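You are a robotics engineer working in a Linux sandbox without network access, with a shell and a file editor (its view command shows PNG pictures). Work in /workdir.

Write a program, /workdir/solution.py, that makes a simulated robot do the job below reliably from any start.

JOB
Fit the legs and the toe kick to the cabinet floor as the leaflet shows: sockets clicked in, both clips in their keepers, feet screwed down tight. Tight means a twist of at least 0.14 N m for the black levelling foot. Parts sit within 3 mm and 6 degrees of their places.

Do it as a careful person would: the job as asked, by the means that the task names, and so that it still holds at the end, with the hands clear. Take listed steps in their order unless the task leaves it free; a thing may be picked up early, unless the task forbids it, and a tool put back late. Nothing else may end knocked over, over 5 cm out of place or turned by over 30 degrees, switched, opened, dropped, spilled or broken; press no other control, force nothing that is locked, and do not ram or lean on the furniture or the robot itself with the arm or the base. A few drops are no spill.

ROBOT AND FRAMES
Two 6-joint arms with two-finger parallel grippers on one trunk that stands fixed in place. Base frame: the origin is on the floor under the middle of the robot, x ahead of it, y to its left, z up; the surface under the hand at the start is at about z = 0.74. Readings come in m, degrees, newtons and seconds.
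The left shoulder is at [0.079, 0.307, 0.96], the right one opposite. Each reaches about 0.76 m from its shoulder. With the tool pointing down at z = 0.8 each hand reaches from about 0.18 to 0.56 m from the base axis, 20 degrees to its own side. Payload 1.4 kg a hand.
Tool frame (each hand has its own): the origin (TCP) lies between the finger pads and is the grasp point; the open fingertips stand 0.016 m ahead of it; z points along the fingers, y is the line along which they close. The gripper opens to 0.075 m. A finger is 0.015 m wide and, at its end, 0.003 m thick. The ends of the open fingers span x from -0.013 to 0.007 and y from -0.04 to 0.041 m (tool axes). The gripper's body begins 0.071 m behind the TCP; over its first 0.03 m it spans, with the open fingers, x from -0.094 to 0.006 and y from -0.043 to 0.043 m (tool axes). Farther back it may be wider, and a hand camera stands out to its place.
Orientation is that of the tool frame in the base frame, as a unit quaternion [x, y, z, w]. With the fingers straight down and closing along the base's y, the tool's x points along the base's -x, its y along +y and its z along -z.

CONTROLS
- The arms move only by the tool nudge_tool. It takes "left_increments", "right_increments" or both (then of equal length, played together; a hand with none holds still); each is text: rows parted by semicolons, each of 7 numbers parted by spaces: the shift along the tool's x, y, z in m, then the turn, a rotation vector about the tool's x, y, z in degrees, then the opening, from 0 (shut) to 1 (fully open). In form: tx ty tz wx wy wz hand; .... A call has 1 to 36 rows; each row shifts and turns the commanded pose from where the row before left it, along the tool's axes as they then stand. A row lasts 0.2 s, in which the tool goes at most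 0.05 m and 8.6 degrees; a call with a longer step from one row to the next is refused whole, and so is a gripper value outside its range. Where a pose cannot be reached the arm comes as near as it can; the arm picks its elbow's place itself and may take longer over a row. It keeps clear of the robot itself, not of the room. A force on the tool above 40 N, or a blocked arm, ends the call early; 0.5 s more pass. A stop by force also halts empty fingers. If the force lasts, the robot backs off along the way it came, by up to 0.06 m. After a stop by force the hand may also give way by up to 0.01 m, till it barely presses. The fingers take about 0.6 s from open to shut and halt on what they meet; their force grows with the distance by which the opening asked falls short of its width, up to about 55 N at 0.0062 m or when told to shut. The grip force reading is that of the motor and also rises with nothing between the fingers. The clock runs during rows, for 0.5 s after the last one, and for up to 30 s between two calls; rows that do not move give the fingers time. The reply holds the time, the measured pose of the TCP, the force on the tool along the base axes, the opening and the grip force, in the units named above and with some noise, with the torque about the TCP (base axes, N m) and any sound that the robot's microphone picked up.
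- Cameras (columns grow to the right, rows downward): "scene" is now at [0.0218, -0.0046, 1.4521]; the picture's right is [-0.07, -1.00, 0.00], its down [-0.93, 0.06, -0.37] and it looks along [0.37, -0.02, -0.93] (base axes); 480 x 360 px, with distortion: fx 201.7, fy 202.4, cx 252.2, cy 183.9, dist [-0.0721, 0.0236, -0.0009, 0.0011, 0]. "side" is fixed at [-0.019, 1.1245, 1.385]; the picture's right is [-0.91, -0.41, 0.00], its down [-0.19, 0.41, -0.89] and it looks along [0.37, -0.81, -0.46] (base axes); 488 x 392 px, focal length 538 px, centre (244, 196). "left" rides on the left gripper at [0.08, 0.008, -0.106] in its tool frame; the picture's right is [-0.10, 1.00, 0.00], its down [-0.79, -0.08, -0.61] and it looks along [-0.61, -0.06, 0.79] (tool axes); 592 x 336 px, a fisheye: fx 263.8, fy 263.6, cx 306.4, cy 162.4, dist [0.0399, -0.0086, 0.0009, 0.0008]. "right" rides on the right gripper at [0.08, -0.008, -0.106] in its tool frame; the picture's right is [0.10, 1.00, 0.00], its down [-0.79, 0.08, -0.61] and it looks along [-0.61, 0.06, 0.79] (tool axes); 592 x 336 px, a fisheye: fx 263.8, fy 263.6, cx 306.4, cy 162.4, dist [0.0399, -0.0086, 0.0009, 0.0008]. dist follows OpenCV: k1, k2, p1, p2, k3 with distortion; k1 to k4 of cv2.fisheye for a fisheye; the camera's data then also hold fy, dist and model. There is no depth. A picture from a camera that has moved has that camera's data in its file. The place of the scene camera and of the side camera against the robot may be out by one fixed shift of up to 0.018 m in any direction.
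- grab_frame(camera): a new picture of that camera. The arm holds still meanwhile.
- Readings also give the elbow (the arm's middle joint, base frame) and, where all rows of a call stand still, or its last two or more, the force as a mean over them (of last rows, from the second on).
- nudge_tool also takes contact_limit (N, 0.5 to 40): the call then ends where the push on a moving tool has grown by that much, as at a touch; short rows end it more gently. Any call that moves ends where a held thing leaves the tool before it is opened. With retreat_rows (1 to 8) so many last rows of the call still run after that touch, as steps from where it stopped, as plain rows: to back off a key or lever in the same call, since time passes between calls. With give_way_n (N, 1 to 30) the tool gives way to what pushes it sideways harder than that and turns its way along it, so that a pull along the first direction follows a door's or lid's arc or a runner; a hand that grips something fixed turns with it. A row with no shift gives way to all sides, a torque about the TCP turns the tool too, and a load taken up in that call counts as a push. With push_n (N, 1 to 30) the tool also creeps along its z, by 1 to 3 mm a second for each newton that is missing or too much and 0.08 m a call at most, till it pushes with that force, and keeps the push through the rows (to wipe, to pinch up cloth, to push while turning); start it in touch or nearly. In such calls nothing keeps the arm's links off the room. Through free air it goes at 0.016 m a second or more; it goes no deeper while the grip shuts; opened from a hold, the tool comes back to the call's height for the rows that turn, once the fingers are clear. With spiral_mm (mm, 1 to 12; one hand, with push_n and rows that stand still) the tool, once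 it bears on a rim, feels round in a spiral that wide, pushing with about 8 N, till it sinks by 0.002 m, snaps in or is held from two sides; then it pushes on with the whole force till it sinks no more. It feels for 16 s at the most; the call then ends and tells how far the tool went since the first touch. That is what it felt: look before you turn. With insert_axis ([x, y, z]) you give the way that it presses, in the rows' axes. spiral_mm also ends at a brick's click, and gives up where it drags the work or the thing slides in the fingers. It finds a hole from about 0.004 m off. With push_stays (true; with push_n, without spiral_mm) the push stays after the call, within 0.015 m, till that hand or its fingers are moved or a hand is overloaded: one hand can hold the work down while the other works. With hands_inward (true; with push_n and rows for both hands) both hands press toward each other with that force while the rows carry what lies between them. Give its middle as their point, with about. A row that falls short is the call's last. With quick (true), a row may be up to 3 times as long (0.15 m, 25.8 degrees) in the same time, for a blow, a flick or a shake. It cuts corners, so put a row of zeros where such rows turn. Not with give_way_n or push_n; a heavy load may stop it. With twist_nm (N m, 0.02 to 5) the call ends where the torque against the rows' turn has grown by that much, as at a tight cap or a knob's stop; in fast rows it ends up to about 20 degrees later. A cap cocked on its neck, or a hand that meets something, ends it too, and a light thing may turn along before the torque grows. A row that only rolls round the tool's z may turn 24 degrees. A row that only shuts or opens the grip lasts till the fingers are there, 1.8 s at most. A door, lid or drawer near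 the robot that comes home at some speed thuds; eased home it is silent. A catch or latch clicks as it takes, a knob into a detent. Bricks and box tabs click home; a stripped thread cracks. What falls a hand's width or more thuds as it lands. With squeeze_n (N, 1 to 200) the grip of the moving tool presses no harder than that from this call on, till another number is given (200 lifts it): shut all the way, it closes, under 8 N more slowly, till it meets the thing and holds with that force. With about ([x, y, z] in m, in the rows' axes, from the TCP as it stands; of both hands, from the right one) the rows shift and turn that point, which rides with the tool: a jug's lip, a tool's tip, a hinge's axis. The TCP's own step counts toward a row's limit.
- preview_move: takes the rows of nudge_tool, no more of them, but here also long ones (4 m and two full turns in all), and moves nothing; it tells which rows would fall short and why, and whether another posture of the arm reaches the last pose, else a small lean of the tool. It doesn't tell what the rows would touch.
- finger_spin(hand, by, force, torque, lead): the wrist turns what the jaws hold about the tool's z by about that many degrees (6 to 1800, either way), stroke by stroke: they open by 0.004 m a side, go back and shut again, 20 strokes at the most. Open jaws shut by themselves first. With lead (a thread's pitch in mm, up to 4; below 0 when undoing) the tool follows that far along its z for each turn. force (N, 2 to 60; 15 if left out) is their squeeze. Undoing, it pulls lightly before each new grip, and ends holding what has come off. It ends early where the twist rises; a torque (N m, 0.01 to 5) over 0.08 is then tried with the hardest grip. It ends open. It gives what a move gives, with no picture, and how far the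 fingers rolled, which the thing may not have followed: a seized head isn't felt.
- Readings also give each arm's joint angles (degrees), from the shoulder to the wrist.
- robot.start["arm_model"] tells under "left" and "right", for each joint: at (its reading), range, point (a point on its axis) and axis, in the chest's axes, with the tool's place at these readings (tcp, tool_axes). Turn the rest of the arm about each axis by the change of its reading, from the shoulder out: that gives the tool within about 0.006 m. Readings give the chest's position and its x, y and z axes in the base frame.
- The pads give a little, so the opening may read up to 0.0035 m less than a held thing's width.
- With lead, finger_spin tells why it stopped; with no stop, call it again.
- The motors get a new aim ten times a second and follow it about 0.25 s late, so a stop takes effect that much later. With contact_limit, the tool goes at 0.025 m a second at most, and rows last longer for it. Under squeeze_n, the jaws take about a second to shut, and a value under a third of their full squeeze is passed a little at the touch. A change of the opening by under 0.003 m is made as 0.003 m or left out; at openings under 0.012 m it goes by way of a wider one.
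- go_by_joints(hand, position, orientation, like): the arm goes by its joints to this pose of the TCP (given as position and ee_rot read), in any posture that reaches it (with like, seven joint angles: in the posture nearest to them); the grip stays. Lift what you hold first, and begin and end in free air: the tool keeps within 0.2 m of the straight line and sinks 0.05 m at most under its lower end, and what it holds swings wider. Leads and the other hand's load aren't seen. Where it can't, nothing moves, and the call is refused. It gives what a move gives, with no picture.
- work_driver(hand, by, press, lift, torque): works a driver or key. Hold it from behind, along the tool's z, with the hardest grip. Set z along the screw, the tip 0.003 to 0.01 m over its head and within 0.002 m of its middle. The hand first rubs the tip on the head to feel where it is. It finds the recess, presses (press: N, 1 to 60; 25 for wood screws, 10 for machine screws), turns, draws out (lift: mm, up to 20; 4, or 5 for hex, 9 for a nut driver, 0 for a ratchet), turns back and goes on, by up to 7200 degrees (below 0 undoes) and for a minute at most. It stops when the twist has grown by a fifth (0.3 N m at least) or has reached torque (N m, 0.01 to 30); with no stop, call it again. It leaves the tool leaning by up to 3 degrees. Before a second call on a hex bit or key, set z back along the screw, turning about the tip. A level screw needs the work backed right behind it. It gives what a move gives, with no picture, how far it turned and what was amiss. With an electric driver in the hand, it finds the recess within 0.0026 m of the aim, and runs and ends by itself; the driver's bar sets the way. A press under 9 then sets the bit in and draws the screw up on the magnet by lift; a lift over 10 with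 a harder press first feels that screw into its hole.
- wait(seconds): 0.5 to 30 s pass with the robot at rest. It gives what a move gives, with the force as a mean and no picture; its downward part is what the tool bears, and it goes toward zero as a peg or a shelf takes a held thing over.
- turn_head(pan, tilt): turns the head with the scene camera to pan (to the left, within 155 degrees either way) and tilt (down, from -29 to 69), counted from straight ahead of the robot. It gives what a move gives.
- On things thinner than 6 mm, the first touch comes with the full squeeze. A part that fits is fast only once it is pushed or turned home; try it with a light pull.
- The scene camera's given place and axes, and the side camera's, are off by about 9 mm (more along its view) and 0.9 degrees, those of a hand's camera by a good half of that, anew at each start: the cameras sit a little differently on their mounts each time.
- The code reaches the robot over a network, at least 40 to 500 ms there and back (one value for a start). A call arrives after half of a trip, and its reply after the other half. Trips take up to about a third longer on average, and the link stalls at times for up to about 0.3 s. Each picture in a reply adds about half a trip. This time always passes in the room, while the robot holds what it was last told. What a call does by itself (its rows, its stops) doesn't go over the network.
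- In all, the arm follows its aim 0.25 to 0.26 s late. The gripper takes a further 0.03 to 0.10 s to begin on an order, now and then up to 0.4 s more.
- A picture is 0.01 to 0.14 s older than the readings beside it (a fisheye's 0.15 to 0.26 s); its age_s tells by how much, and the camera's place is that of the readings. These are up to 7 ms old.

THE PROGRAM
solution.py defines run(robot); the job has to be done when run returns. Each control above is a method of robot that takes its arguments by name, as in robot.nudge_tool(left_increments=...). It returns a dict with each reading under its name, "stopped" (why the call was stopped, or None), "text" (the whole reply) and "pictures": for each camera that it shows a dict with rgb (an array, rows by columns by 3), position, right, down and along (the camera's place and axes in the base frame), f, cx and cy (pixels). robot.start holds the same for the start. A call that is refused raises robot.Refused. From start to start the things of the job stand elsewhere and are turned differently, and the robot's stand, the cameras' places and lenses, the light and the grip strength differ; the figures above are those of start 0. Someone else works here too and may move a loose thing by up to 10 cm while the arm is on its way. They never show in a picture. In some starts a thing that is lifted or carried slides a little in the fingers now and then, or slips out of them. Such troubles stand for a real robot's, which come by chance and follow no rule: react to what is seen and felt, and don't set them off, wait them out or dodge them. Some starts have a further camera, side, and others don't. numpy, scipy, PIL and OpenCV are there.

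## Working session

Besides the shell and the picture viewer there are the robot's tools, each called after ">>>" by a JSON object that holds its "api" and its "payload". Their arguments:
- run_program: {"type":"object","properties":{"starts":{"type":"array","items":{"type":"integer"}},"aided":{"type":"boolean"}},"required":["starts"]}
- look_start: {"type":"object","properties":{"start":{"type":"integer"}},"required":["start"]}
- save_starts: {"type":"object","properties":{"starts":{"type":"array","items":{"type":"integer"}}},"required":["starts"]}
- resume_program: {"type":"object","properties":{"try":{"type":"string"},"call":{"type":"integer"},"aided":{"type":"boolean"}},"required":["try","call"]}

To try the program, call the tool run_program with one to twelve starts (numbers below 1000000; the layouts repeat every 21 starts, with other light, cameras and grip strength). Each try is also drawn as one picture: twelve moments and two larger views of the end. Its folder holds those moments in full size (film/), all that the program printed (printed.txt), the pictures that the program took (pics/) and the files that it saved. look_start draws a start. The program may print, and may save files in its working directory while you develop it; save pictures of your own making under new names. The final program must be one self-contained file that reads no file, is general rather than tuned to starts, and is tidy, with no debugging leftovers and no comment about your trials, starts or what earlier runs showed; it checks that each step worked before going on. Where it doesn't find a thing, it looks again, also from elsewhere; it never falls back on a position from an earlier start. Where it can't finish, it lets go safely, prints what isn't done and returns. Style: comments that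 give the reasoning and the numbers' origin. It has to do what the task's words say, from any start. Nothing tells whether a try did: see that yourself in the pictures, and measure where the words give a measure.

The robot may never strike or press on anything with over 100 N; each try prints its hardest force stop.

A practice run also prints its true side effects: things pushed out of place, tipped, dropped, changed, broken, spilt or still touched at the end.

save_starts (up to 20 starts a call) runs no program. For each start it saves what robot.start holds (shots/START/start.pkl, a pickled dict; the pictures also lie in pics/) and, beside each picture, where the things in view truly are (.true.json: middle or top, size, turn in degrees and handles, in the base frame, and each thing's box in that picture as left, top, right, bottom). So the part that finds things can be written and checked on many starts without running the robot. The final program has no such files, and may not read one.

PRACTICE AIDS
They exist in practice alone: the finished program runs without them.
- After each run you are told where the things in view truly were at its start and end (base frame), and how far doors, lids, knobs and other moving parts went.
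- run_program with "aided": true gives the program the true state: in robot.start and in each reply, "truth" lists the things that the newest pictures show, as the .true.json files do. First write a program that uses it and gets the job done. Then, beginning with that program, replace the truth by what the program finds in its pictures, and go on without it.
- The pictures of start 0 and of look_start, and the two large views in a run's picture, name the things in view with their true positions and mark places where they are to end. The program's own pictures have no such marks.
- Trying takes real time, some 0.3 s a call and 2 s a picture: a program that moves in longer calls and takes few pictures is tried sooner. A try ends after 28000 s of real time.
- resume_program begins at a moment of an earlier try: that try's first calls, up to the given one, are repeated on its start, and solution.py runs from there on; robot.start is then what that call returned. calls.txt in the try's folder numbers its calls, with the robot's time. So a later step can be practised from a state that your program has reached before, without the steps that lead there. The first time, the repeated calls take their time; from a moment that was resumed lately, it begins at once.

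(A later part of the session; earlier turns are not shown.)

```bash
cd /workdir; cat src/p9_job.py
```

```text
# ---------------------------------------------------------------------------------- handling

class Handler(Planner):
    """Taking, carrying and putting down."""

    def approach(self, plan):
        """Hover, look and plan anew, until a picture from right above bears the plan out."""
        view = None
        for _ in range(8):
            move = plan()
            hover = shift(HOVER * UP) @ move.pick
            distance, angle = gap(move.arm.pose, hover)
            if view is not None and move.thing.seen_in == view.number and distance < 0.02 and angle < 20:
                return move
            move.arm.travel(hover, FULL_OPENING)
            count = len(self.loose(move.thing.kind))
            view = self.look(move.arm)
            if len(self.loose(move.thing.kind)) < count and move.thing.kind in self.missing():
                self.last_loss = move.thing.middle
                raise Trouble(f"a {move.thing.kind.name} is no longer where it was")
        raise Trouble(f"no good view of a {move.thing.kind.name}")

    def grasp(self, move, lift=HOVER):
        arm, thing = move.arm, move.thing
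        obstacles = Obstacles(self.heights([thing]))
        # As wide as the things around allow; the robot judges its way by the present opening.
        openings = np.minimum(move.width + GAPE * np.array([2.5, 2, 1.5, 1]), FULL_OPENING)
        levels = [min(3, arm.clearance(move.pick[None], w, obstacles)[0]) for w in openings]
        arm.send([], openings[np.argmax(levels)], rest=2)
        # The tool rests up to a centimetre off its aim, so it settles before the tips pass the top.
        above = 0.006 + carry(thing.pose, thing.kind.points)[:, 2].max() - carry(move.pick, FINGER_POINTS)[:, 2].min()
        arm.settle(shift(above * UP) @ move.pick, within=0.002, degrees=2, tries=3)
        arm.settle(shift(above / 2 * UP) @ move.pick, tries=1)
        arm.settle(move.pick, within=0.0015, degrees=1.5, tries=4)
        arm.send([], 0, rest=2, squeeze_n=200)
        if abs(arm.width - move.width + 0.0015) > 0.005:
            raise Trouble(f"the fingers closed to {arm.width:.3f} m on the {thing.kind.name}")
        # The pads centre the part and square it up, but leave it free to turn about their line.
        thing.holder, thing.X, arm.load_width = arm, inverse(move.pick) @ thing.pose, move.width
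        thing.cov = spread_in(spread((1.5, 0.7, 1.5), (1.5, 2, 3)), shift(-PAD) @ thing.X)
        if thing.kind is BOARDS:
            # From within its own plane the camera cannot tell the board's height and slope.
            thing.cov = spread_in(spread((0.5, 0.7, 0.5), (0.7, 0.2, 2)), shift(-PAD) @ thing.X)
        arm.follow([shift(h * lift * UP) @ arm.pose for h in (0.2, 0.5, 1)], rest=0)

    def watch(self, thing):
        """Measure panel and held part in one picture; the part may have slid in the fingers."""
        view = self.picture(thing.holder.name)
        panel_seen = self.see_panel(view)
        slacks = [spread(0.2, 0.15), spread((0.2, 1, 0.2), (3, 0.2, 3))] if thing.kind is BOARDS else \
            [spread((0.5, 0.3, 0.5), (0.5, 1, 0.5)), spread((4, 1, 4), (3, 12, 3))]
        if not self.see(view, thing, *(spread_in(slack, shift(-PAD) @ thing.X) for slack in slacks)):
            raise Trouble(f"the {thing.kind.name} is not in the fingers as it should be")
        return panel_seen

    def holding_at(self, thing, target):
        """The tool's pose, near its present one, that brings its load to a target."""
        tools = target @ thing.kind.alike @ inverse(thing.X)
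        return min(tools, key=lambda M: gap(M, thing.holder.pose)[1])

    def let_go(self, thing, holder):
        arm = thing.holder
        arm.send([], arm.load_width + GAPE, rest=3)
        thing.hand_to(holder)
        thing.cov = thing.cov + spread(1.5, 1.5)
        self.withdraw(arm)

    def withdraw(self, arm):
        arm.follow([shift(h * UP) @ arm.pose for h in (0.01, 0.025, HOVER)], rest=2)

    def lower(self, thing, most):
        """Go down in small steps until the thing is felt to stand."""
        arm, borne = thing.holder, []
        for _ in range(int(most / 0.002)):
            arm.send([shift(-0.002 * UP) @ arm.aim], rest=2)
            borne.append(arm.force[2])
            # The first step only turns the joints' friction round.
            if borne[-1] > min(borne[1:], default=np.inf) + (7 if thing.kind is BOARDS else 4):
                return

    def set_down(self, move):
        arm, thing, height = move.arm, move.thing, 0.008
        arm.travel(shift(0.025 * UP) @ move.place)
        try:
            self.watch(thing)
        except Trouble:
            # How it hangs is not known then, so the feeling for the table starts higher up.
            height = 0.025
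        arm.settle(shift(height * UP) @ self.holding_at(thing, move.target), thing.tip, 0.003, 2, tries=2)
        self.lower(thing, height + 0.014)
        self.let_go(thing, None)

    def bring(self, kind, seat):
        """Take a part and carry it over its seat, if need be putting it down on the way."""
        for _ in range(5):
            other = self.in_the_way(kind, seat)
            if not self.loose(kind):
                self.search(kind)
            move = self.approach(lambda: self.plan_aside(other) if other in self.things
                                 else self.plan(kind, self.panel @ seat))
            self.grasp(move)
            if move.final:
                move.arm.travel(shift((kind.stroke + 0.025) * UP) @ move.place)
                return move.thing
            self.set_down(move)
        raise Trouble(f"the {kind.name} cannot be brought to its seat")


# ----------------------------------------------------------------------------------- fitting

# Of the foot's thread, from its fall per turn.
PITCH = 0.0025
# N m as read. The joints' friction may make up half of it, which leaves well over 0.14.
TIGHT = 0.45
# The opening in which the fingers pass round the foot's disc.
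ROUND_THE_FOOT = 0.064


class Sweep:
    """The longest clockwise turn about a seat's axis that an arm can make with a grasp."""

    STEP = 7.5

    def __init__(self, arm, seat, grasp, obstacles):
        self.arm, self.seat, self.grasp = arm, seat, grasp
        self.tip = inverse(grasp)[:3, 3]
        headings = -np.arange(0, 720, self.STEP)
        tools = self.pose(headings, 0)
        free = np.minimum(*(joint_room(arm.joints_at(self.pose(headings, h))) for h in (0, 0.04))) > 4
        free[free] = arm.clearance(tools[free], ROUND_THE_FOOT, obstacles) >= 2
        runs = [list(run) for ok, run in itertools.groupby(range(len(free)), free.__getitem__) if ok]
        self.headings = headings[max(runs, key=len, default=[0])]
        # Strokes for the thread's 3.6 turns, and a leaning tool is less exact.
        self.cost = 1300 / (np.ptp(self.headings) + 1) + ((180 - tilt(grasp)) / 25) ** 2 + 2 * arm.parked

    def pose(self, heading, height):
        return shift(height * UP) @ self.arm.scene.panel @ self.seat @ rot(2, heading) @ self.grasp

    def way(self, start, end):
        return np.linspace(start, end, 2 + int(abs(end - start) / self.STEP))

    def reached(self):
        """The heading at which the tool is now."""
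        middle = self.headings.mean()
        return middle + np.degrees(untwist(self.arm.pose @ inverse(self.pose(middle, 0)))[5])


class Fitter(Handler):
    """The leaflet's steps. A seat is a pose in the panel's frame."""

    def line_up(self, thing, target, height, within, degrees=1.0):
        """Bring a held part to a height over a target in the panel's frame."""
        arm = thing.holder
        if not self.watch(thing):
            raise Trouble("the panel is not where it was")
        goal = self.holding_at(thing, self.panel @ target)
        if joint_room(arm.joints_at(goal)) < -1.5 or not arm.clearance(
                (shift(0.003 * UP) @ goal)[None], arm.width, Obstacles(self.heights()))[0]:
            raise Trouble(f"as the {thing.kind.name} sits in the fingers, it cannot be fitted")
        arm.settle(shift(height * UP) @ goal, thing.tip, within, degrees, tries=5)
        arm.anchor(shift(height * UP) @ goal)
        return goal

    def enter(self, thing, seat, stir, depth=0.009):
        """Get a part's tip into the mouth of its seat, and to some depth."""
        arm, stroke = thing.holder, thing.kind.stroke
        self.line_up(thing, seat, stroke + 0.007, 0.002)
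        for offset in mm((0, 0, 0), (0, 0, 0), (0, 1.5, 0), (0, -1.5, 0), (1.5, 0, 0), (-1.5, 0, 0)):
            goal = self.line_up(thing, seat @ shift(offset), stroke + 0.0025, 0.0008)

            def at(depth):
                return shift((stroke - depth) * UP) @ goal

            # The tip rests on the rim and is pushed sideways all round, under a load that eases
            # and grows again: at some moment it slides, and drops in. Stir is that push in N.
            k = np.arange(28 * (stir > 0))
            down, side = np.interp(k, (0, 17, 27), (7, 2, 7)), np.interp(k, (0, 6, 21, 27), (0.4, 1, 0.9, 0.3)) * stir
            circling = [(at(0), (s * np.cos(a), s * np.sin(a), -f)) for a, s, f in zip(np.radians(60) * k, side, down)]
            arm.work(thing.tip, [(at(0), 0 * UP), (at(0.0015), 0 * UP)] + circling
                     + [(at(depth * share), -3 * UP) for share in (1 / 3, 2 / 3, 1)])
            if -arm.off(at(depth), thing.tip)[2] < min(0.003, depth / 2):
                return goal
            arm.work(thing.tip, [(at(-h), 0 * UP) for h in (0, 0.003, 0.006)])
        raise Trouble(f"the {thing.kind.name} does not find its seat")

    def push_home(self, thing, goal, force):
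        """Press ever harder until a snap is heard or the force is reached, then ease off."""
        arm, depth = thing.holder, thing.kind.stroke - 0.009
        moves = [(shift(h * UP) @ goal, -3 * UP) for h in np.linspace(depth, 0, 2 + int(depth / 0.006))]
        reached = 3
        for asked in range(min(force, 18), 55, 6):
            reply = arm.work(thing.tip, moves + [(goal, -f * UP) for f in np.arange(reached, asked + 1, 3)])
            moves, reached = [], asked
            if self.snapped or reply["short"] or arm.force[2] > force:
                break
        arm.work(thing.tip, [(goal, -f * UP) for f in np.linspace(reached, 2, 5)])

    def fit_socket(self, seat):
        socket = self.bring(SOCKETS, seat)
        self.snapped = False
        self.push_home(socket, self.enter(socket, seat, 3.5), 33)
        if not self.snapped:
            raise Trouble("the socket does not click in")
        self.let_go(socket, self.calibration)

    def fit_leg(self, seat):
        leg = self.bring(LEGS, seat)
        self.snapped = False
        self.push_home(leg, self.enter(leg, seat, 0), 9)
        self.let_go(leg, self.calibration)

    def fit_board(self, seat):
        """Nothing guides the board, so it is lined up by sight alone; check_board has the last word."""
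        near = [t for t in self.loose(BOARDS) if gap(t.pose, self.panel @ seat)[0] < 0.02
                and gap(t.pose, self.panel @ seat)[1] < 6]
        if near:
            # Lifted only a little, it may even have a clip in a keeper.
            move = self.approach(lambda: self.plan(BOARDS, self.panel @ seat))
            self.grasp(move, 0.01)
        board, height = (move.thing, 0.005) if near else (self.bring(BOARDS, seat), 0.008)
        self.line_up(board, seat, height, 0.002)
        self.line_up(board, seat, height, 0.0004, 0.15)
        self.lower(board, 0.022)
        self.let_go(board, self.calibration)

    def fit_clip(self, seat):
        """Slide the ring down its leg; if the tongue lands on the keeper's rim, turn a little."""
        clip = self.bring(CLIPS, seat)
        arm, goal = clip.holder, self.enter(clip, seat, 2.5)
        arm.work(clip.tip, [(shift(h * UP) @ goal, -UP) for h in (0.045, 0.035, 0.025, 0.017)], rest=0)
        for turn in (0, 2, -2, 4, -4):
            turned = goal @ clip.X @ rot(2, turn) @ inverse(clip.X)
            arm.work(clip.tip, [(shift(h * UP) @ turned, -f * UP)
                                for h, f in ((0.015, 0), (0.011, 1), (0.008, 1), (0.005, 1), (0.002, 2), (0, 3))], rest=2)
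            if -arm.off(goal, clip.tip)[2] < 0.004:
                return self.let_go(clip, self.calibration)
            arm.work(clip.tip, [(shift(h * UP) @ turned, 0 * UP) for h in (0.01, 0.016)])
        self.in_seat(BOARDS, self.seats(BOARDS)[0]).done = False
        raise Trouble("the clip's tongue does not go into its keeper")

    def fit_foot(self, seat):
        """Stand the stud in the leg, where it sinks 5 mm before it meets the thread."""
        foot = self.bring(FEET, seat)
        self.enter(foot, seat, 2.5, 0.005)
        foot.holder.send([shift(0.001 * UP) @ foot.holder.aim])
        self.let_go(foot, self.calibration)
        foot.X = seat @ shift((FEET.stroke - 0.005) * UP)

    # -- screwing

    def screw_down(self, foot, seat):
        """Turn the foot down stroke by stroke, with the arm and grasp that sweep farthest."""
        obstacles = Obstacles(self.heights([foot]))
        sweep = min((Sweep(arm, seat, grasp, obstacles) for arm in self.arms.values()
                     for grasp in FEET.grasps[tilt(FEET.grasps) > 125]), key=lambda sweep: sweep.cost)
        arm, first, height = sweep.arm, sweep.headings[0], (foot.X - seat)[2, 3]
        if len(sweep.headings) < 3:
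            raise Trouble("no hand can turn the foot")
        arm.travel(sweep.pose(first, 0.04), FULL_OPENING)
        view = self.picture(arm.name)
        if not self.measure(foot, view) or norm((foot.X - seat)[:2, 3]) > 0.006:
            self.check(foot, seat @ shift(height * UP), 0.006, 12)
        arm.settle(sweep.pose(first, height + 0.018), sweep.tip, 0.002, 2, tries=2)
        unseen = 360
        for _ in range(int(2400 / np.ptp(sweep.headings))):
            arm.settle(sweep.pose(first, height), sweep.tip, tries=3)
            if unseen > 180:
                # A look now and then tells whether the thread draws the foot down as it should.
                height, unseen = self.foot_height(foot, sweep, height), 0
                arm.settle(sweep.pose(first, height), sweep.tip, tries=2)
            arm.anchor(sweep.pose(first, height))
            tight, now, height = self.stroke(sweep, height)
            if tight:
                height = self.foot_height(foot, sweep, height)
                self.withdraw(arm)
                if height > 0.0025:
                    raise Trouble("the foot jams before it is down")
                return
            arm.work(sweep.tip, [(sweep.pose(p, height), 0 * UP) for p in sweep.way(now, first)])
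            unseen += first - now
        raise Trouble("the foot does not come tight")

    def foot_height(self, foot, sweep, expected):
        """How far the foot stands above its seat, seen from between the open fingers."""
        foot.X, foot.cov = sweep.seat @ shift(expected * UP), spread((1.5, 1.5, 0.5), (0.5, 0.5, 0))
        self.measure(foot, self.picture(sweep.arm.name))
        return max(0, (foot.X - sweep.seat)[2, 3])

    def stroke(self, sweep, height):
        """Grip, turn and open. Whether the foot came tight, and the heading and height reached."""
        arm, first, now = sweep.arm, sweep.headings[0], sweep.headings[0]

        def sunk(heading):
            return max(0, height - (first - heading) / 360 * PITCH)

        def turn(headings, push, **options):
            return arm.work(sweep.tip, [(sweep.pose(p, sunk(p)), -push * UP) for p in headings], **options)

        def tighten():
            """Against the thread's end each further degree adds about 0.1 N m."""
            for more in np.arange(1.5, 14, 1.5):
                turn([now - more], 1, rest=2, squeeze_n=28)
                if arm.torque[2] > TIGHT and arm.send([], rest=3) and arm.torque[2] > TIGHT:
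                    return True
            return False

        # The thread ends abruptly. The pads, squeezing 14 N, slip at about 0.5 N m and so spare
        # it; the stop on twist, which friction can also set off, keeps the slipping short.
        arm.send([], 0, rest=2, squeeze_n=14)
        tight = False
        for limit in (0.07, 0.14, 0.25):
            if abs(arm.width - FEET.widths[0]) > 0.005:
                break
            stopped = turn(sweep.way(now, sweep.headings[-1]), 2, twist_nm=limit)["short"]
            now = sweep.reached()
            tight = (stopped or arm.torque[2] > 0.2) and tighten()
            now = sweep.reached()
            if tight or not stopped:
                break
            arm.send([], rest=1, squeeze_n=14)
        # The fingers open while they still twist, so that nothing turns the foot back.
        arm.send([], ROUND_THE_FOOT, rest=3)
        return tight, now, sunk(now)

    # -- checking

    def in_seat(self, kind, seat):
        return next((thing for thing in self.things if thing.kind is kind and thing.holder is self.calibration
                     and norm((thing.X - seat)[:2, 3]) < 0.04), None)

    def measure(self, thing, view):
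        """Measure a fitted part against the panel."""
        return self.see_panel(view) and self.see(view, thing, spread(1, 1), spread(4, 6), least=0.45)

    def check(self, thing, seat, within, degrees):
        """See that a part is in its place; if it is not, it counts as loose again."""
        def pictures():
            # The hand that has just let go sees it from above, unless the board is in the way.
            for arm in self.arms.values():
                if norm(arm.pose[:3, 3] - thing.middle) < 0.1 and thing.kind is not CLIPS:
                    yield self.picture(arm.name)
            yield from self.views(thing.middle, 0.09, thing)

        seen = 0
        for view in pictures():
            if self.measure(thing, view):
                X = min(inverse(seat) @ thing.X @ thing.kind.alike, key=lambda X: gap(X, LEVEL)[1])
                angle = tilt(X) if thing.kind is FEET else gap(X, LEVEL)[1]
                if norm(carry(X, thing.kind.shape.middle) - thing.kind.shape.middle) < within and angle < degrees:
                    return
                seen += 1
        thing.hand_to(None)
        if not seen:
            self.things.remove(thing)
        raise Trouble(f"the {thing.kind.name} is not in its place")

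    def check_board(self, board, seat):
        """Look at both ends of the board. The tongues have 1.5 mm of play in the keepers."""
        for end in mm((-130, -80, 30), (130, -80, 30)):
            if not any(self.see_standing(view, board, 0.3, 0.1) or self.see_standing(view, board, 6, 3)
                       for view in self.views(carry(self.panel, end), 0.1, count=2)):
                self.things.remove(board)
                raise Trouble("the toe kick is not where it was put")
        keepers = mm((-130, 14, 0), (130, 14, 0))
        if (np.abs(carry(board.X, keepers) - carry(seat, keepers))[:, :2] < [0.0014, 0.0011]).all():
            board.done = True
        else:
            board.hand_to(None)


# --------------------------------------------------------------------------------------- job

class Job(Fitter):
    def open_steps(self):
        """The seats whose part is not yet fitted and checked, in the leaflet's order. Far seats
        come first, as the hand has to lean over the near ones to reach them."""
        return [(kind, seat) for kind in LEAFLET_ORDER
                for seat in sorted(self.seats(kind), key=lambda X: -(self.panel @ X)[0, 3])
                if not getattr(self.in_seat(kind, seat), "done", False)]

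    def step(self, kind, seat):
        if self.in_seat(kind, seat) is None:
            {SOCKETS: self.fit_socket, LEGS: self.fit_leg, BOARDS: self.fit_board,
             CLIPS: self.fit_clip, FEET: self.fit_foot}[kind](seat)
        thing = self.in_seat(kind, seat)
        if kind is BOARDS:
            return self.check_board(thing, seat)
        if kind is FEET:
            self.screw_down(thing, seat)
        else:
            # The job allows 3 mm and 6 degrees. A socket that has clicked can be nowhere else.
            self.check(thing, seat, *((0.005, 8) if kind is SOCKETS else (0.0027, 5)))
        thing.done = True

    def free_hands(self):
        """Open empty hands before they move, and take stock before a held part is put down."""
        for arm in self.arms.values():
            if arm.load is None and not arm.opening:
                arm.send([], max(arm.width + GAPE, 0.04), rest=3)
        self.look_round()
        for arm in self.arms.values():
            if arm.load:
                self.set_down(self.plan_aside(arm.load))

    def work(self):
        """Go on with the first open step; after a mishap take stock and try again."""
        setbacks, left, upset = 0, np.inf, False
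        while self.open_steps() and setbacks < 8:
            setbacks = 0 if len(self.open_steps()) < left else setbacks + 1
            left = min(left, len(self.open_steps()))
            try:
                if upset:
                    self.free_hands()
                upset = False
                self.step(*self.open_steps()[0])
            except Trouble as trouble:
                self.note(trouble)
                upset = True

    def note(self, trouble):
        print(f"Setback: {trouble}.")


def run(robot):
    job = Job(robot)
    job.begin()
    job.work()
    for arm in job.arms.values():
        arm.park()
```

```bash
cd /workdir; cat src/p8_plan.py src/p7_survey.py src/p4_kinds.py
```

```text
# ---------------------------------------------------------------------------------- planning

HOVER = 0.05
# By how much the fingers stand wider than the part as they come and go.
GAPE = 0.014
# The cost of keeping none, one, ... all of the clearances from the things around.
CROWDING = np.array([np.inf, 5, 1.6, 0.6, 0.2, 0])


class Access:
    """For a part at a pose: what each grasp (columns) costs each arm (rows), and its tool pose."""

    def __init__(self, arms, kind, pose, obstacles, lift=HOVER):
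        self.pose, self.widths = pose, kind.widths
        tools = pose @ kind.alike[:, None] @ kind.grasps
        lean = 180 - tilt(tools)
        costs = np.full((len(arms),) + lean.shape, np.inf)
        for cost, arm in zip(costs, arms):
            near = np.nonzero(lean < 62)
            q = arm.joints_at(tools[near])
            room = np.minimum(joint_room(q), joint_room(arm.joints_at(shift(lift * UP) @ tools[near])))
            # The wrist is soft, so a leaning tool presses badly; at the end of a range it
            # cannot correct its place.
            value = (lean[near] / 30) ** 2 + 6 / np.maximum(room, 1) + (q[:, 5] / 200) ** 2
            for width in np.unique(kind.widths):
                k = np.flatnonzero((room > 2) & (kind.widths[near[1]] == width))
                chosen = near[0][k], near[1][k]
                cost[chosen] = value[k] + CROWDING[arm.clearance(tools[chosen], width + GAPE, obstacles)]
        self.costs = costs.min(1)
        self.tools = tools[costs.argmin(1), np.arange(len(kind.grasps))]


class Move:
    """One pick and place: the tool's poses at both ends, and where the part is to be."""

    def __init__(self, arms, thing, start, target, costs):
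        self.index = np.unravel_index(costs.argmin(), costs.shape)
        self.thing, self.arm, self.cost = thing, arms[self.index[0]], costs[self.index]
        self.pick, self.place, self.target = start.tools[self.index], target.tools[self.index], target.pose
        self.width, self.final = start.widths[self.index[1]], False


def cheapest(moves, complaint):
    if not any(np.isfinite(move.cost) for move in moves):
        raise Trouble(complaint)
    return min(moves, key=lambda move: move.cost)


class Planner(Survey):
    def seats(self, kind):
        """Poses of the fitted parts in the panel's frame."""
        if kind is BOARDS:
            return [shift(mm(0, -99.8, 0))]
        height = {SOCKETS: 0, LEGS: 6, CLIPS: 22, FEET: 84 - 14.6}[kind]
        return [shift(mm(x, y, height)) for x, y in SOCKET_PLACES[-kind.count:]]

    def spots(self, thing, heights):
        """Free, level places where a part can be put down to be taken in another way."""
        kind, found = thing.kind, []
        floor = np.where(self.mat, heights, 9).astype(np.float32)
        if kind is not BOARDS:
            for seat in self.seats(SOCKETS):
                stamp(floor, Shape([box((-50, 50), (-40, 40), (0, 99), BLACK)], DARK), self.panel @ seat)
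            stamp(floor, BOARD, self.panel @ self.seats(BOARDS)[0])
        points = grid((200, 640), (-480, 480), (0, 0), 20)
        for R in rot(2, np.arange(0, 360 / len(kind.alike), 15 if kind is BOARDS else 45)):
            R, taken = R @ kind.rests[0][0], []
            outline = carry(R, kind.points)[::3]
            around = np.vstack([outline + step for step in grid((-14, 14), (-14, 14), (0, 0), 14)])
            under = floor[cells(points[:, None] + around)]
            # The middle of the table first, as both hands reach it.
            for k in sorted(np.flatnonzero(np.ptp(under, axis=1) < 0.002),
                            key=lambda k: norm(points[k] - [0.38, 0, 0])):
                if under[k].max() < self.support(points[k]) + 0.002 and len(taken) < 14 \
                        and all(norm(points[k] - p) > 0.085 for p in taken):
                    taken.append(points[k])
                    found.append(shift(points[k] + self.support(points[k]) * UP) @ R)
        return found

    def access(self, thing):
        """The grasps of a loose part where it lies."""
        # A part that is measured as sunk into the table shows that the table is that much lower.
        sunk = max(0, TABLE - carry(thing.pose, thing.kind.points)[:, 2].min())
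        start = Access(self.arms.values(), thing.kind, thing.pose, Obstacles(self.heights([thing]) - sunk))
        # A hand that already hovers over a part keeps to its plan unless another is far better.
        for costs, tools, arm in zip(start.costs, start.tools, self.arms.values()):
            costs += np.minimum(norm((shift(HOVER * UP) @ tools - arm.pose)[:, :3].reshape(-1, 12)
                                     * np.tile([1, 1, 1, 10], 3)), 1)
        return start

    def plan_aside(self, thing):
        """The cheapest move of a part, loose or held, to some free spot near it."""
        arm, heights = thing.holder, self.heights([thing])
        arms = [arm] if arm else list(self.arms.values())
        kind = thing.kind.held_as(thing.X, arm.load_width) if arm else thing.kind
        start, obstacles, moves = None if arm else self.access(thing), Obstacles(heights), []
        for X in self.spots(thing, heights):
            stage = Access(arms, kind, X, obstacles)
            costs = stage.costs + kind.costs + 5 * norm(X[:3, 3] - thing.middle) + (0 if arm else start.costs)
            moves.append(Move(arms, thing, start or stage, stage, costs))
        return cheapest(moves, f"there is no way to put the {kind.name} aside")

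    def in_the_way(self, kind, seat):
        """A loose part that lies on a seat or within a finger's breadth of it, if any."""
        place = cKDTree(carry(self.panel @ seat, kind.points)[:, :2])
        return next((thing for thing in self.loose() if thing.kind is not kind
                     and place.query(carry(thing.pose, thing.kind.points)[:, :2])[0].min() < 0.015), None)

    def plan(self, kind, seat):
        """The first move of the cheapest way to bring one of the loose parts to its seat."""
        arms = list(self.arms.values())
        goal = Access(arms, kind, seat, Obstacles(self.heights()), kind.stroke + 0.025)
        to_go = 2 * goal.costs + np.where(kind.costs > 1, np.inf, kind.costs)
        if not np.isfinite(to_go).any():
            raise Trouble(f"no hand reaches the seat of the {kind.name}")
        starts, moves = {}, []
        for thing in self.loose(kind):
            start = starts[thing] = self.access(thing)
            moves.append(Move(arms, thing, start, goal, start.costs + to_go))
            moves[-1].final = True
        if moves and min(move.cost for move in moves) < to_go.min() + 5:
            return min(moves, key=lambda move: move.cost)

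        # Putting a part down on the way costs 4; twice is the most that is planned for.
        for thing, start in starts.items():
            if not np.isfinite(start.costs).any():
                continue
            heights = self.heights([thing])
            obstacles = Obstacles(heights)
            stages = [Access(arms, kind, X, obstacles) for X in self.spots(thing, heights)]
            onward = to_go
            for _ in range(2):
                values = [stage.costs + kind.costs + 4 + (stage.costs + onward).min() for stage in stages]
                onward = np.min([to_go, *values], 0)
            moves += [Move(arms, thing, start, stage, start.costs + value) for stage, value in zip(stages, values)]
            if min(move.cost for move in moves) < to_go.min() + 10:
                break
        return cheapest(moves, f"no {kind.name} can be taken")


# ------------------------------------------------------------------------------------ survey

class Survey(Scene):
    """The scene together with the arms that go and look at it."""

    def __init__(self, robot):
        super().__init__(robot)
        self.arms = {name: Arm(name, self) for name in SIDES}

    def look(self, arm):
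        view = self.picture(arm.name)
        self.see_panel(view)
        self.review(view)
        return view

    def views(self, point, distance, thing=None, count=3):
        """Hand pictures of a place, each from another side, the best first. If a thing is
        given, from where the others hide little of it."""
        obstacles, choices, eyes = Obstacles(self.heights()), [], []
        for arm in self.arms.values():
            poses, costs, _ = arm.view_points(point, distance, obstacles)
            for k in np.argsort(costs)[:40 * (arm.load is None)]:
                eye = carry(poses[k], CAMERA_PLACE)
                hidden = 0 if thing is None else 1 - self.unhidden(shift(eye), thing, self.standing([thing])).mean()
                choices.append((costs[k] + 6 * hidden + 0.6 * arm.parked, eye, arm, poses[k]))
        for _, eye, arm, pose in sorted(choices, key=lambda choice: choice[0]):
            if len(eyes) < count and all(norm(eye - used) > 0.08 for used in eyes):
                eyes.append(eye)
                arm.travel(pose, FULL_OPENING)
                view = self.picture(arm.name)
                self.see_panel(view)
                yield view

    def overview(self):
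        for arm in self.arms.values():
            arm.park()
        return self.picture("scene")

    def begin(self):
        # The hands start well above the table and go outward and back from there.
        for arm in self.arms.values():
            ends = joints_for(arm.side, np.array([arm.aim, arm.home]))
            arm.follow(thinned(tool_at(arm.side, np.linspace(*ends, 30))))
        self.robot.turn_head(pan=0, tilt=62)
        view = self.picture("scene")
        self.see_platform(view)
        self.map_mat(view)
        self.find_panel(view)
        self.map_fixtures(view)
        for arm in self.arms.values():
            self.calibrate(arm)
        # Now that the hands have placed the panel, the head's picture can be placed by it.
        view.pose = self.calibration.camera(view)
        self.map_mat(view)
        self.find(view, (BOARDS,), 2)
        self.find(view, SMALL_KINDS, 2)
        self.map_fixtures(view)
        self.inspect()

    def calibrate(self, arm):
        """Views of the panel with the wrist turned three ways sort out the joints' errors."""
        for roll in (0, 70, -70):
            poses, costs, rolls = arm.view_points(self.panel[:3, 3] + mm(-30, 60 * arm.side, 0), 0.19,
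                                                  Obstacles(self.heights()))
            arm.travel(poses[np.argmin(costs + np.abs(rolls - roll) / 15)])
            view = self.picture(arm.name)
            self.see_fingers(view)
            self.see_panel(view)

    def inspect(self):
        """Take a closer look at what only the head has seen, from the right to the left."""
        for _ in range(14):
            rough = [t for t in self.loose() if t.seen_from > 0.6 and t.kind is not BOARDS]
            if not rough:
                return
            thing = min(rough, key=lambda t: t.middle[1])
            near = [t.middle for t in rough if norm(t.middle - thing.middle) < 0.16]
            for view in self.views(np.mean(near, 0), 0.16, count=1):
                self.review(view)
            thing.seen_from = min(thing.seen_from, 0.59)

    def look_round(self):
        """See from the head what has changed on the table."""
        view = self.overview()
        if not self.see_panel(view):
            self.find_panel(view)
            self.inspect_panel()
        self.things = [t for t in self.things if t.holder is not None or not self.has_left(view, t)]
        if BOARDS in self.missing():
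            self.find(view, (BOARDS,), 2)
        self.find(view, SMALL_KINDS, 2)
        self.inspect()

    def inspect_panel(self):
        for _ in self.views(self.panel[:3, 3], 0.19, count=2):
            pass

    def search(self, kind):
        """Go over the table with the hand cameras until a loose part of this kind shows."""
        places = [p for p in grid((220, 660), (-520, 520), (750, 750), 220) if self.mat[cells(p)]]
        for point in sorted(places, key=lambda p: norm(p - self.last_loss)):
            for view in self.views(point, 0.14, count=1):
                self.review(view)
                if kind is BOARDS:
                    self.find(view, (BOARDS,), 0.6)
            if self.loose(kind):
                return
        raise Trouble(f"no {kind.name} is to be found")


# ------------------------------------------------------------------------------------ grasps

# The middle of the pads' last 16 mm, in the tool frame: this point goes on the part.
PAD = mm(-2, 0, 8)
FULL_OPENING = 0.075


def grid(x, y, z, step):
    """Points that fill a box (mm)."""
    axes = [np.linspace(a, b, int(np.ceil(abs(b - a) / step)) + 1) for a, b in (x, y, z)]
    return mm(*itertools.product(*axes))


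def finger_points():
    """Points on a finger's outside, closer together toward the tip."""
    sections = np.array(FINGER_SECTIONS)[::-1]
    rings = []
    for z in (16.5, 12.5, 7, 0, -9, -20, -32, -45, -57, -66):
        back, front, thick = (np.interp(z, sections[:, 0], sections[:, k]) for k in (1, 2, 3))
        rings.append(grid((back, front), (0, thick), (z, z), 7 if z > -10 else 22))
    return np.vstack(rings)


FINGER_POINTS = finger_points()
CAMERA_PLACE = mm(80, 0, -106)
# Housing, wrist motors, and the camera (a 24 mm cube, on either side) with its stalk.
BODY_POINTS = np.vstack([grid((-94, 12), (-46, 46), (-101, -68), 36),
                         grid((-80, -8), (-36, 36), (-195, -125), 36),
                         grid((-120, -120), (-30, 30), (-195, -140), 60),
                         grid((30, 60), (0, 0), (-110, -110), 15),
                         carry(shift(CAMERA_PLACE) @ rot(1, -37.5),
                               grid((-12, 12), (-20, 20), (-24, 0), 24))])


def hand_points(opening):
    one = FINGER_POINTS + [0, opening / 2, 0]
    return np.vstack([one, one * [1, -1, 1], BODY_POINTS])


class Kind:
    """A kind of part: how it can lie and how it can be held.

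    Order: how many turns about its z leave it the same (24 stands for round).
    Stroke: how far it goes down from its first touch to its seat (mm).
    Rests: (turn from upright, period of its heading, how unusual it is).
    Pinches: (heading of the closing line, point between the pads in mm, width in mm, cost);
    those that cost more than 1 are too weak for fitting and serve to bring a part nearer.
    Subtle: changes of its pose that only a small piece of its outline shows.
    """

    def __init__(self, name, shape, count, order, stroke, rests, pinches, subtle=()):
        self.name, self.shape, self.count, self.stroke = name, shape, count, stroke / 1000
        self.subtle = subtle
        self.alike = rot(2, np.arange(order) * 360 / order)
        self.rests = [(shift(-carry(R, shape.points)[:, 2].min() * UP) @ R, period, unusual)
                      for R, period, unusual in rests]
        self.points = np.vstack([run[0] for solid in shape.solids
                                 for run in solid.edges(UP, max(0.008, shape.radius / 12))])
        hulls = [ConvexHull(solid.points).equations for solid in shape.solids]
        grasps, widths, costs = [], [], []
        for (heading, point, width, cost), flip in itertools.product(pinches, (0, 180)):
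            if (heading + flip) % 360 >= 360 / order:
                continue
            # Every way round the closing line on which the hand itself is clear of the part.
            ring = hand_pose(mm(*point), heading + flip - 90, np.arange(-180, 180, 7.5)) @ shift(-PAD)
            cloud = carry(ring, hand_points(width / 1000 + 0.004))
            inside = [(cloud @ h[:, :3].T + h[:, 3]).max(-1).min(-1) < 0.0007 for h in hulls]
            for grasp in ring[~np.any(inside, 0)]:
                grasps.append(grasp)
                widths.append(width / 1000)
                costs.append(cost)
        self.grasps, self.widths, self.costs = np.array(grasps), np.array(widths), np.array(costs)

    def held_as(self, X, width):
        """This kind with only the one grasp in which a hand has it."""
        kind = copy.copy(self)
        kind.grasps, kind.widths, kind.costs = inverse(X)[None], np.array([width]), np.zeros(1)
        return kind

    def poses(self, step):
        """Its resting poses on a level at the origin, each with how unusual it is."""
        return [(rot(2, heading) @ R, unusual) for R, period, unusual in self.rests
                for heading in np.arange(0, period, step)]


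# A socket balances on its pegs or leans on them and the plate's edge, by 31 degrees.
SOCKETS = Kind("socket", SOCKET, 4, 2, 11,
               [(LEVEL, 180, 0), (rot(0, 31), 360, 0.02), (rot(0, 92), 360, 0.08), (rot(0, 180), 180, 0.08)],
               [(0, (0, 0, 18), 42.4, 0), (90, (0, 0, 17), 42.4, 0.3)]
               + [(0, (0, y, 18), 42.4, 3) for y in (-14, 14)]
               + [(90, (x, 0, 18), 42.4, 3) for x in (-14, 14)])
LEGS = Kind("leg", LEG, 4, 4, 16,
            [(LEVEL, 90, 0), (rot(0, 180), 90, 0.08)]
            + [(rot(0, 90) @ rot(2, roll), 360, 0.08) for roll in (0, 30, 60)],
            [(heading, (0, 0, 56), 32, 0) for heading in range(0, 90, 15)],
            subtle=rot(2, np.arange(-42, 46, 6)))
# A foot stands on its stud, or leans on stud and rim by 45 degrees.
FEET = Kind("foot", FOOT, 4, 24, 14.6,
            [(LEVEL, 1, 0), (rot(0, 45), 360, 0.05), (rot(0, 90), 360, 0.08), (rot(0, 180), 1, 0.1)],
            [(0, (0, 0, 24.5), 47.6, 0)])
CLIPS = Kind("clip", CLIP, 2, 1, 62,
             [(LEVEL, 360, 0), (rot(0, 180), 360, 0.08)]
             + [(rot(1, 90 * side) @ rot(2, 15 * side), 360, 0.08) for side in (1, -1)],
             [(heading, (0, 0, 12.5), 42.6, abs(heading) / 60) for heading in range(-45, 46, 15)]
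             + [(0, (0, -36, 13), 20, 2)])
BOARDS = Kind("toe kick", BOARD, 1, 1, 0,
              [(LEVEL, 360, 0)],
              [(90, (x, 0, z), 16, abs(x) / 40 + (z - 60) / 60) for x in (-24, -12, 0, 12, 24) for z in (60, 72)],
              subtle=shift(grid((-60, 60), (0, 0), (0, 0), 2.5)))
SMALL_KINDS = (SOCKETS, LEGS, FEET, CLIPS)
LEAFLET_ORDER = (SOCKETS, LEGS, BOARDS, CLIPS, FEET)


class Thing:
    """A part. X is its pose in its holder: the base (None), a hand or the panel."""

    def __init__(self, kind, X, cov, seen_from):
        self.kind, self.X, self.cov, self.holder = kind, X, cov, None
        self.seen_from, self.seen_in, self.done = seen_from, None, False

    @property
    def pose(self):
        return self.X if self.holder is None else self.holder.pose @ self.X

    @property
    def middle(self):
        return carry(self.pose, self.kind.shape.middle)

    @property
    def heading(self):
        return np.degrees(np.arctan2(self.pose[1, 0], self.pose[0, 0]))

    @property
    def tip(self):
        """Its lower end, in its holder's frame."""
        return carry(self.X, self.kind.shape.points[:, 2].min() * UP)

    def put(self, pose):
        self.X = pose if self.holder is None else inverse(self.holder.pose) @ pose

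    def hand_to(self, holder):
        pose, self.holder = self.pose, holder
        self.put(pose)
```

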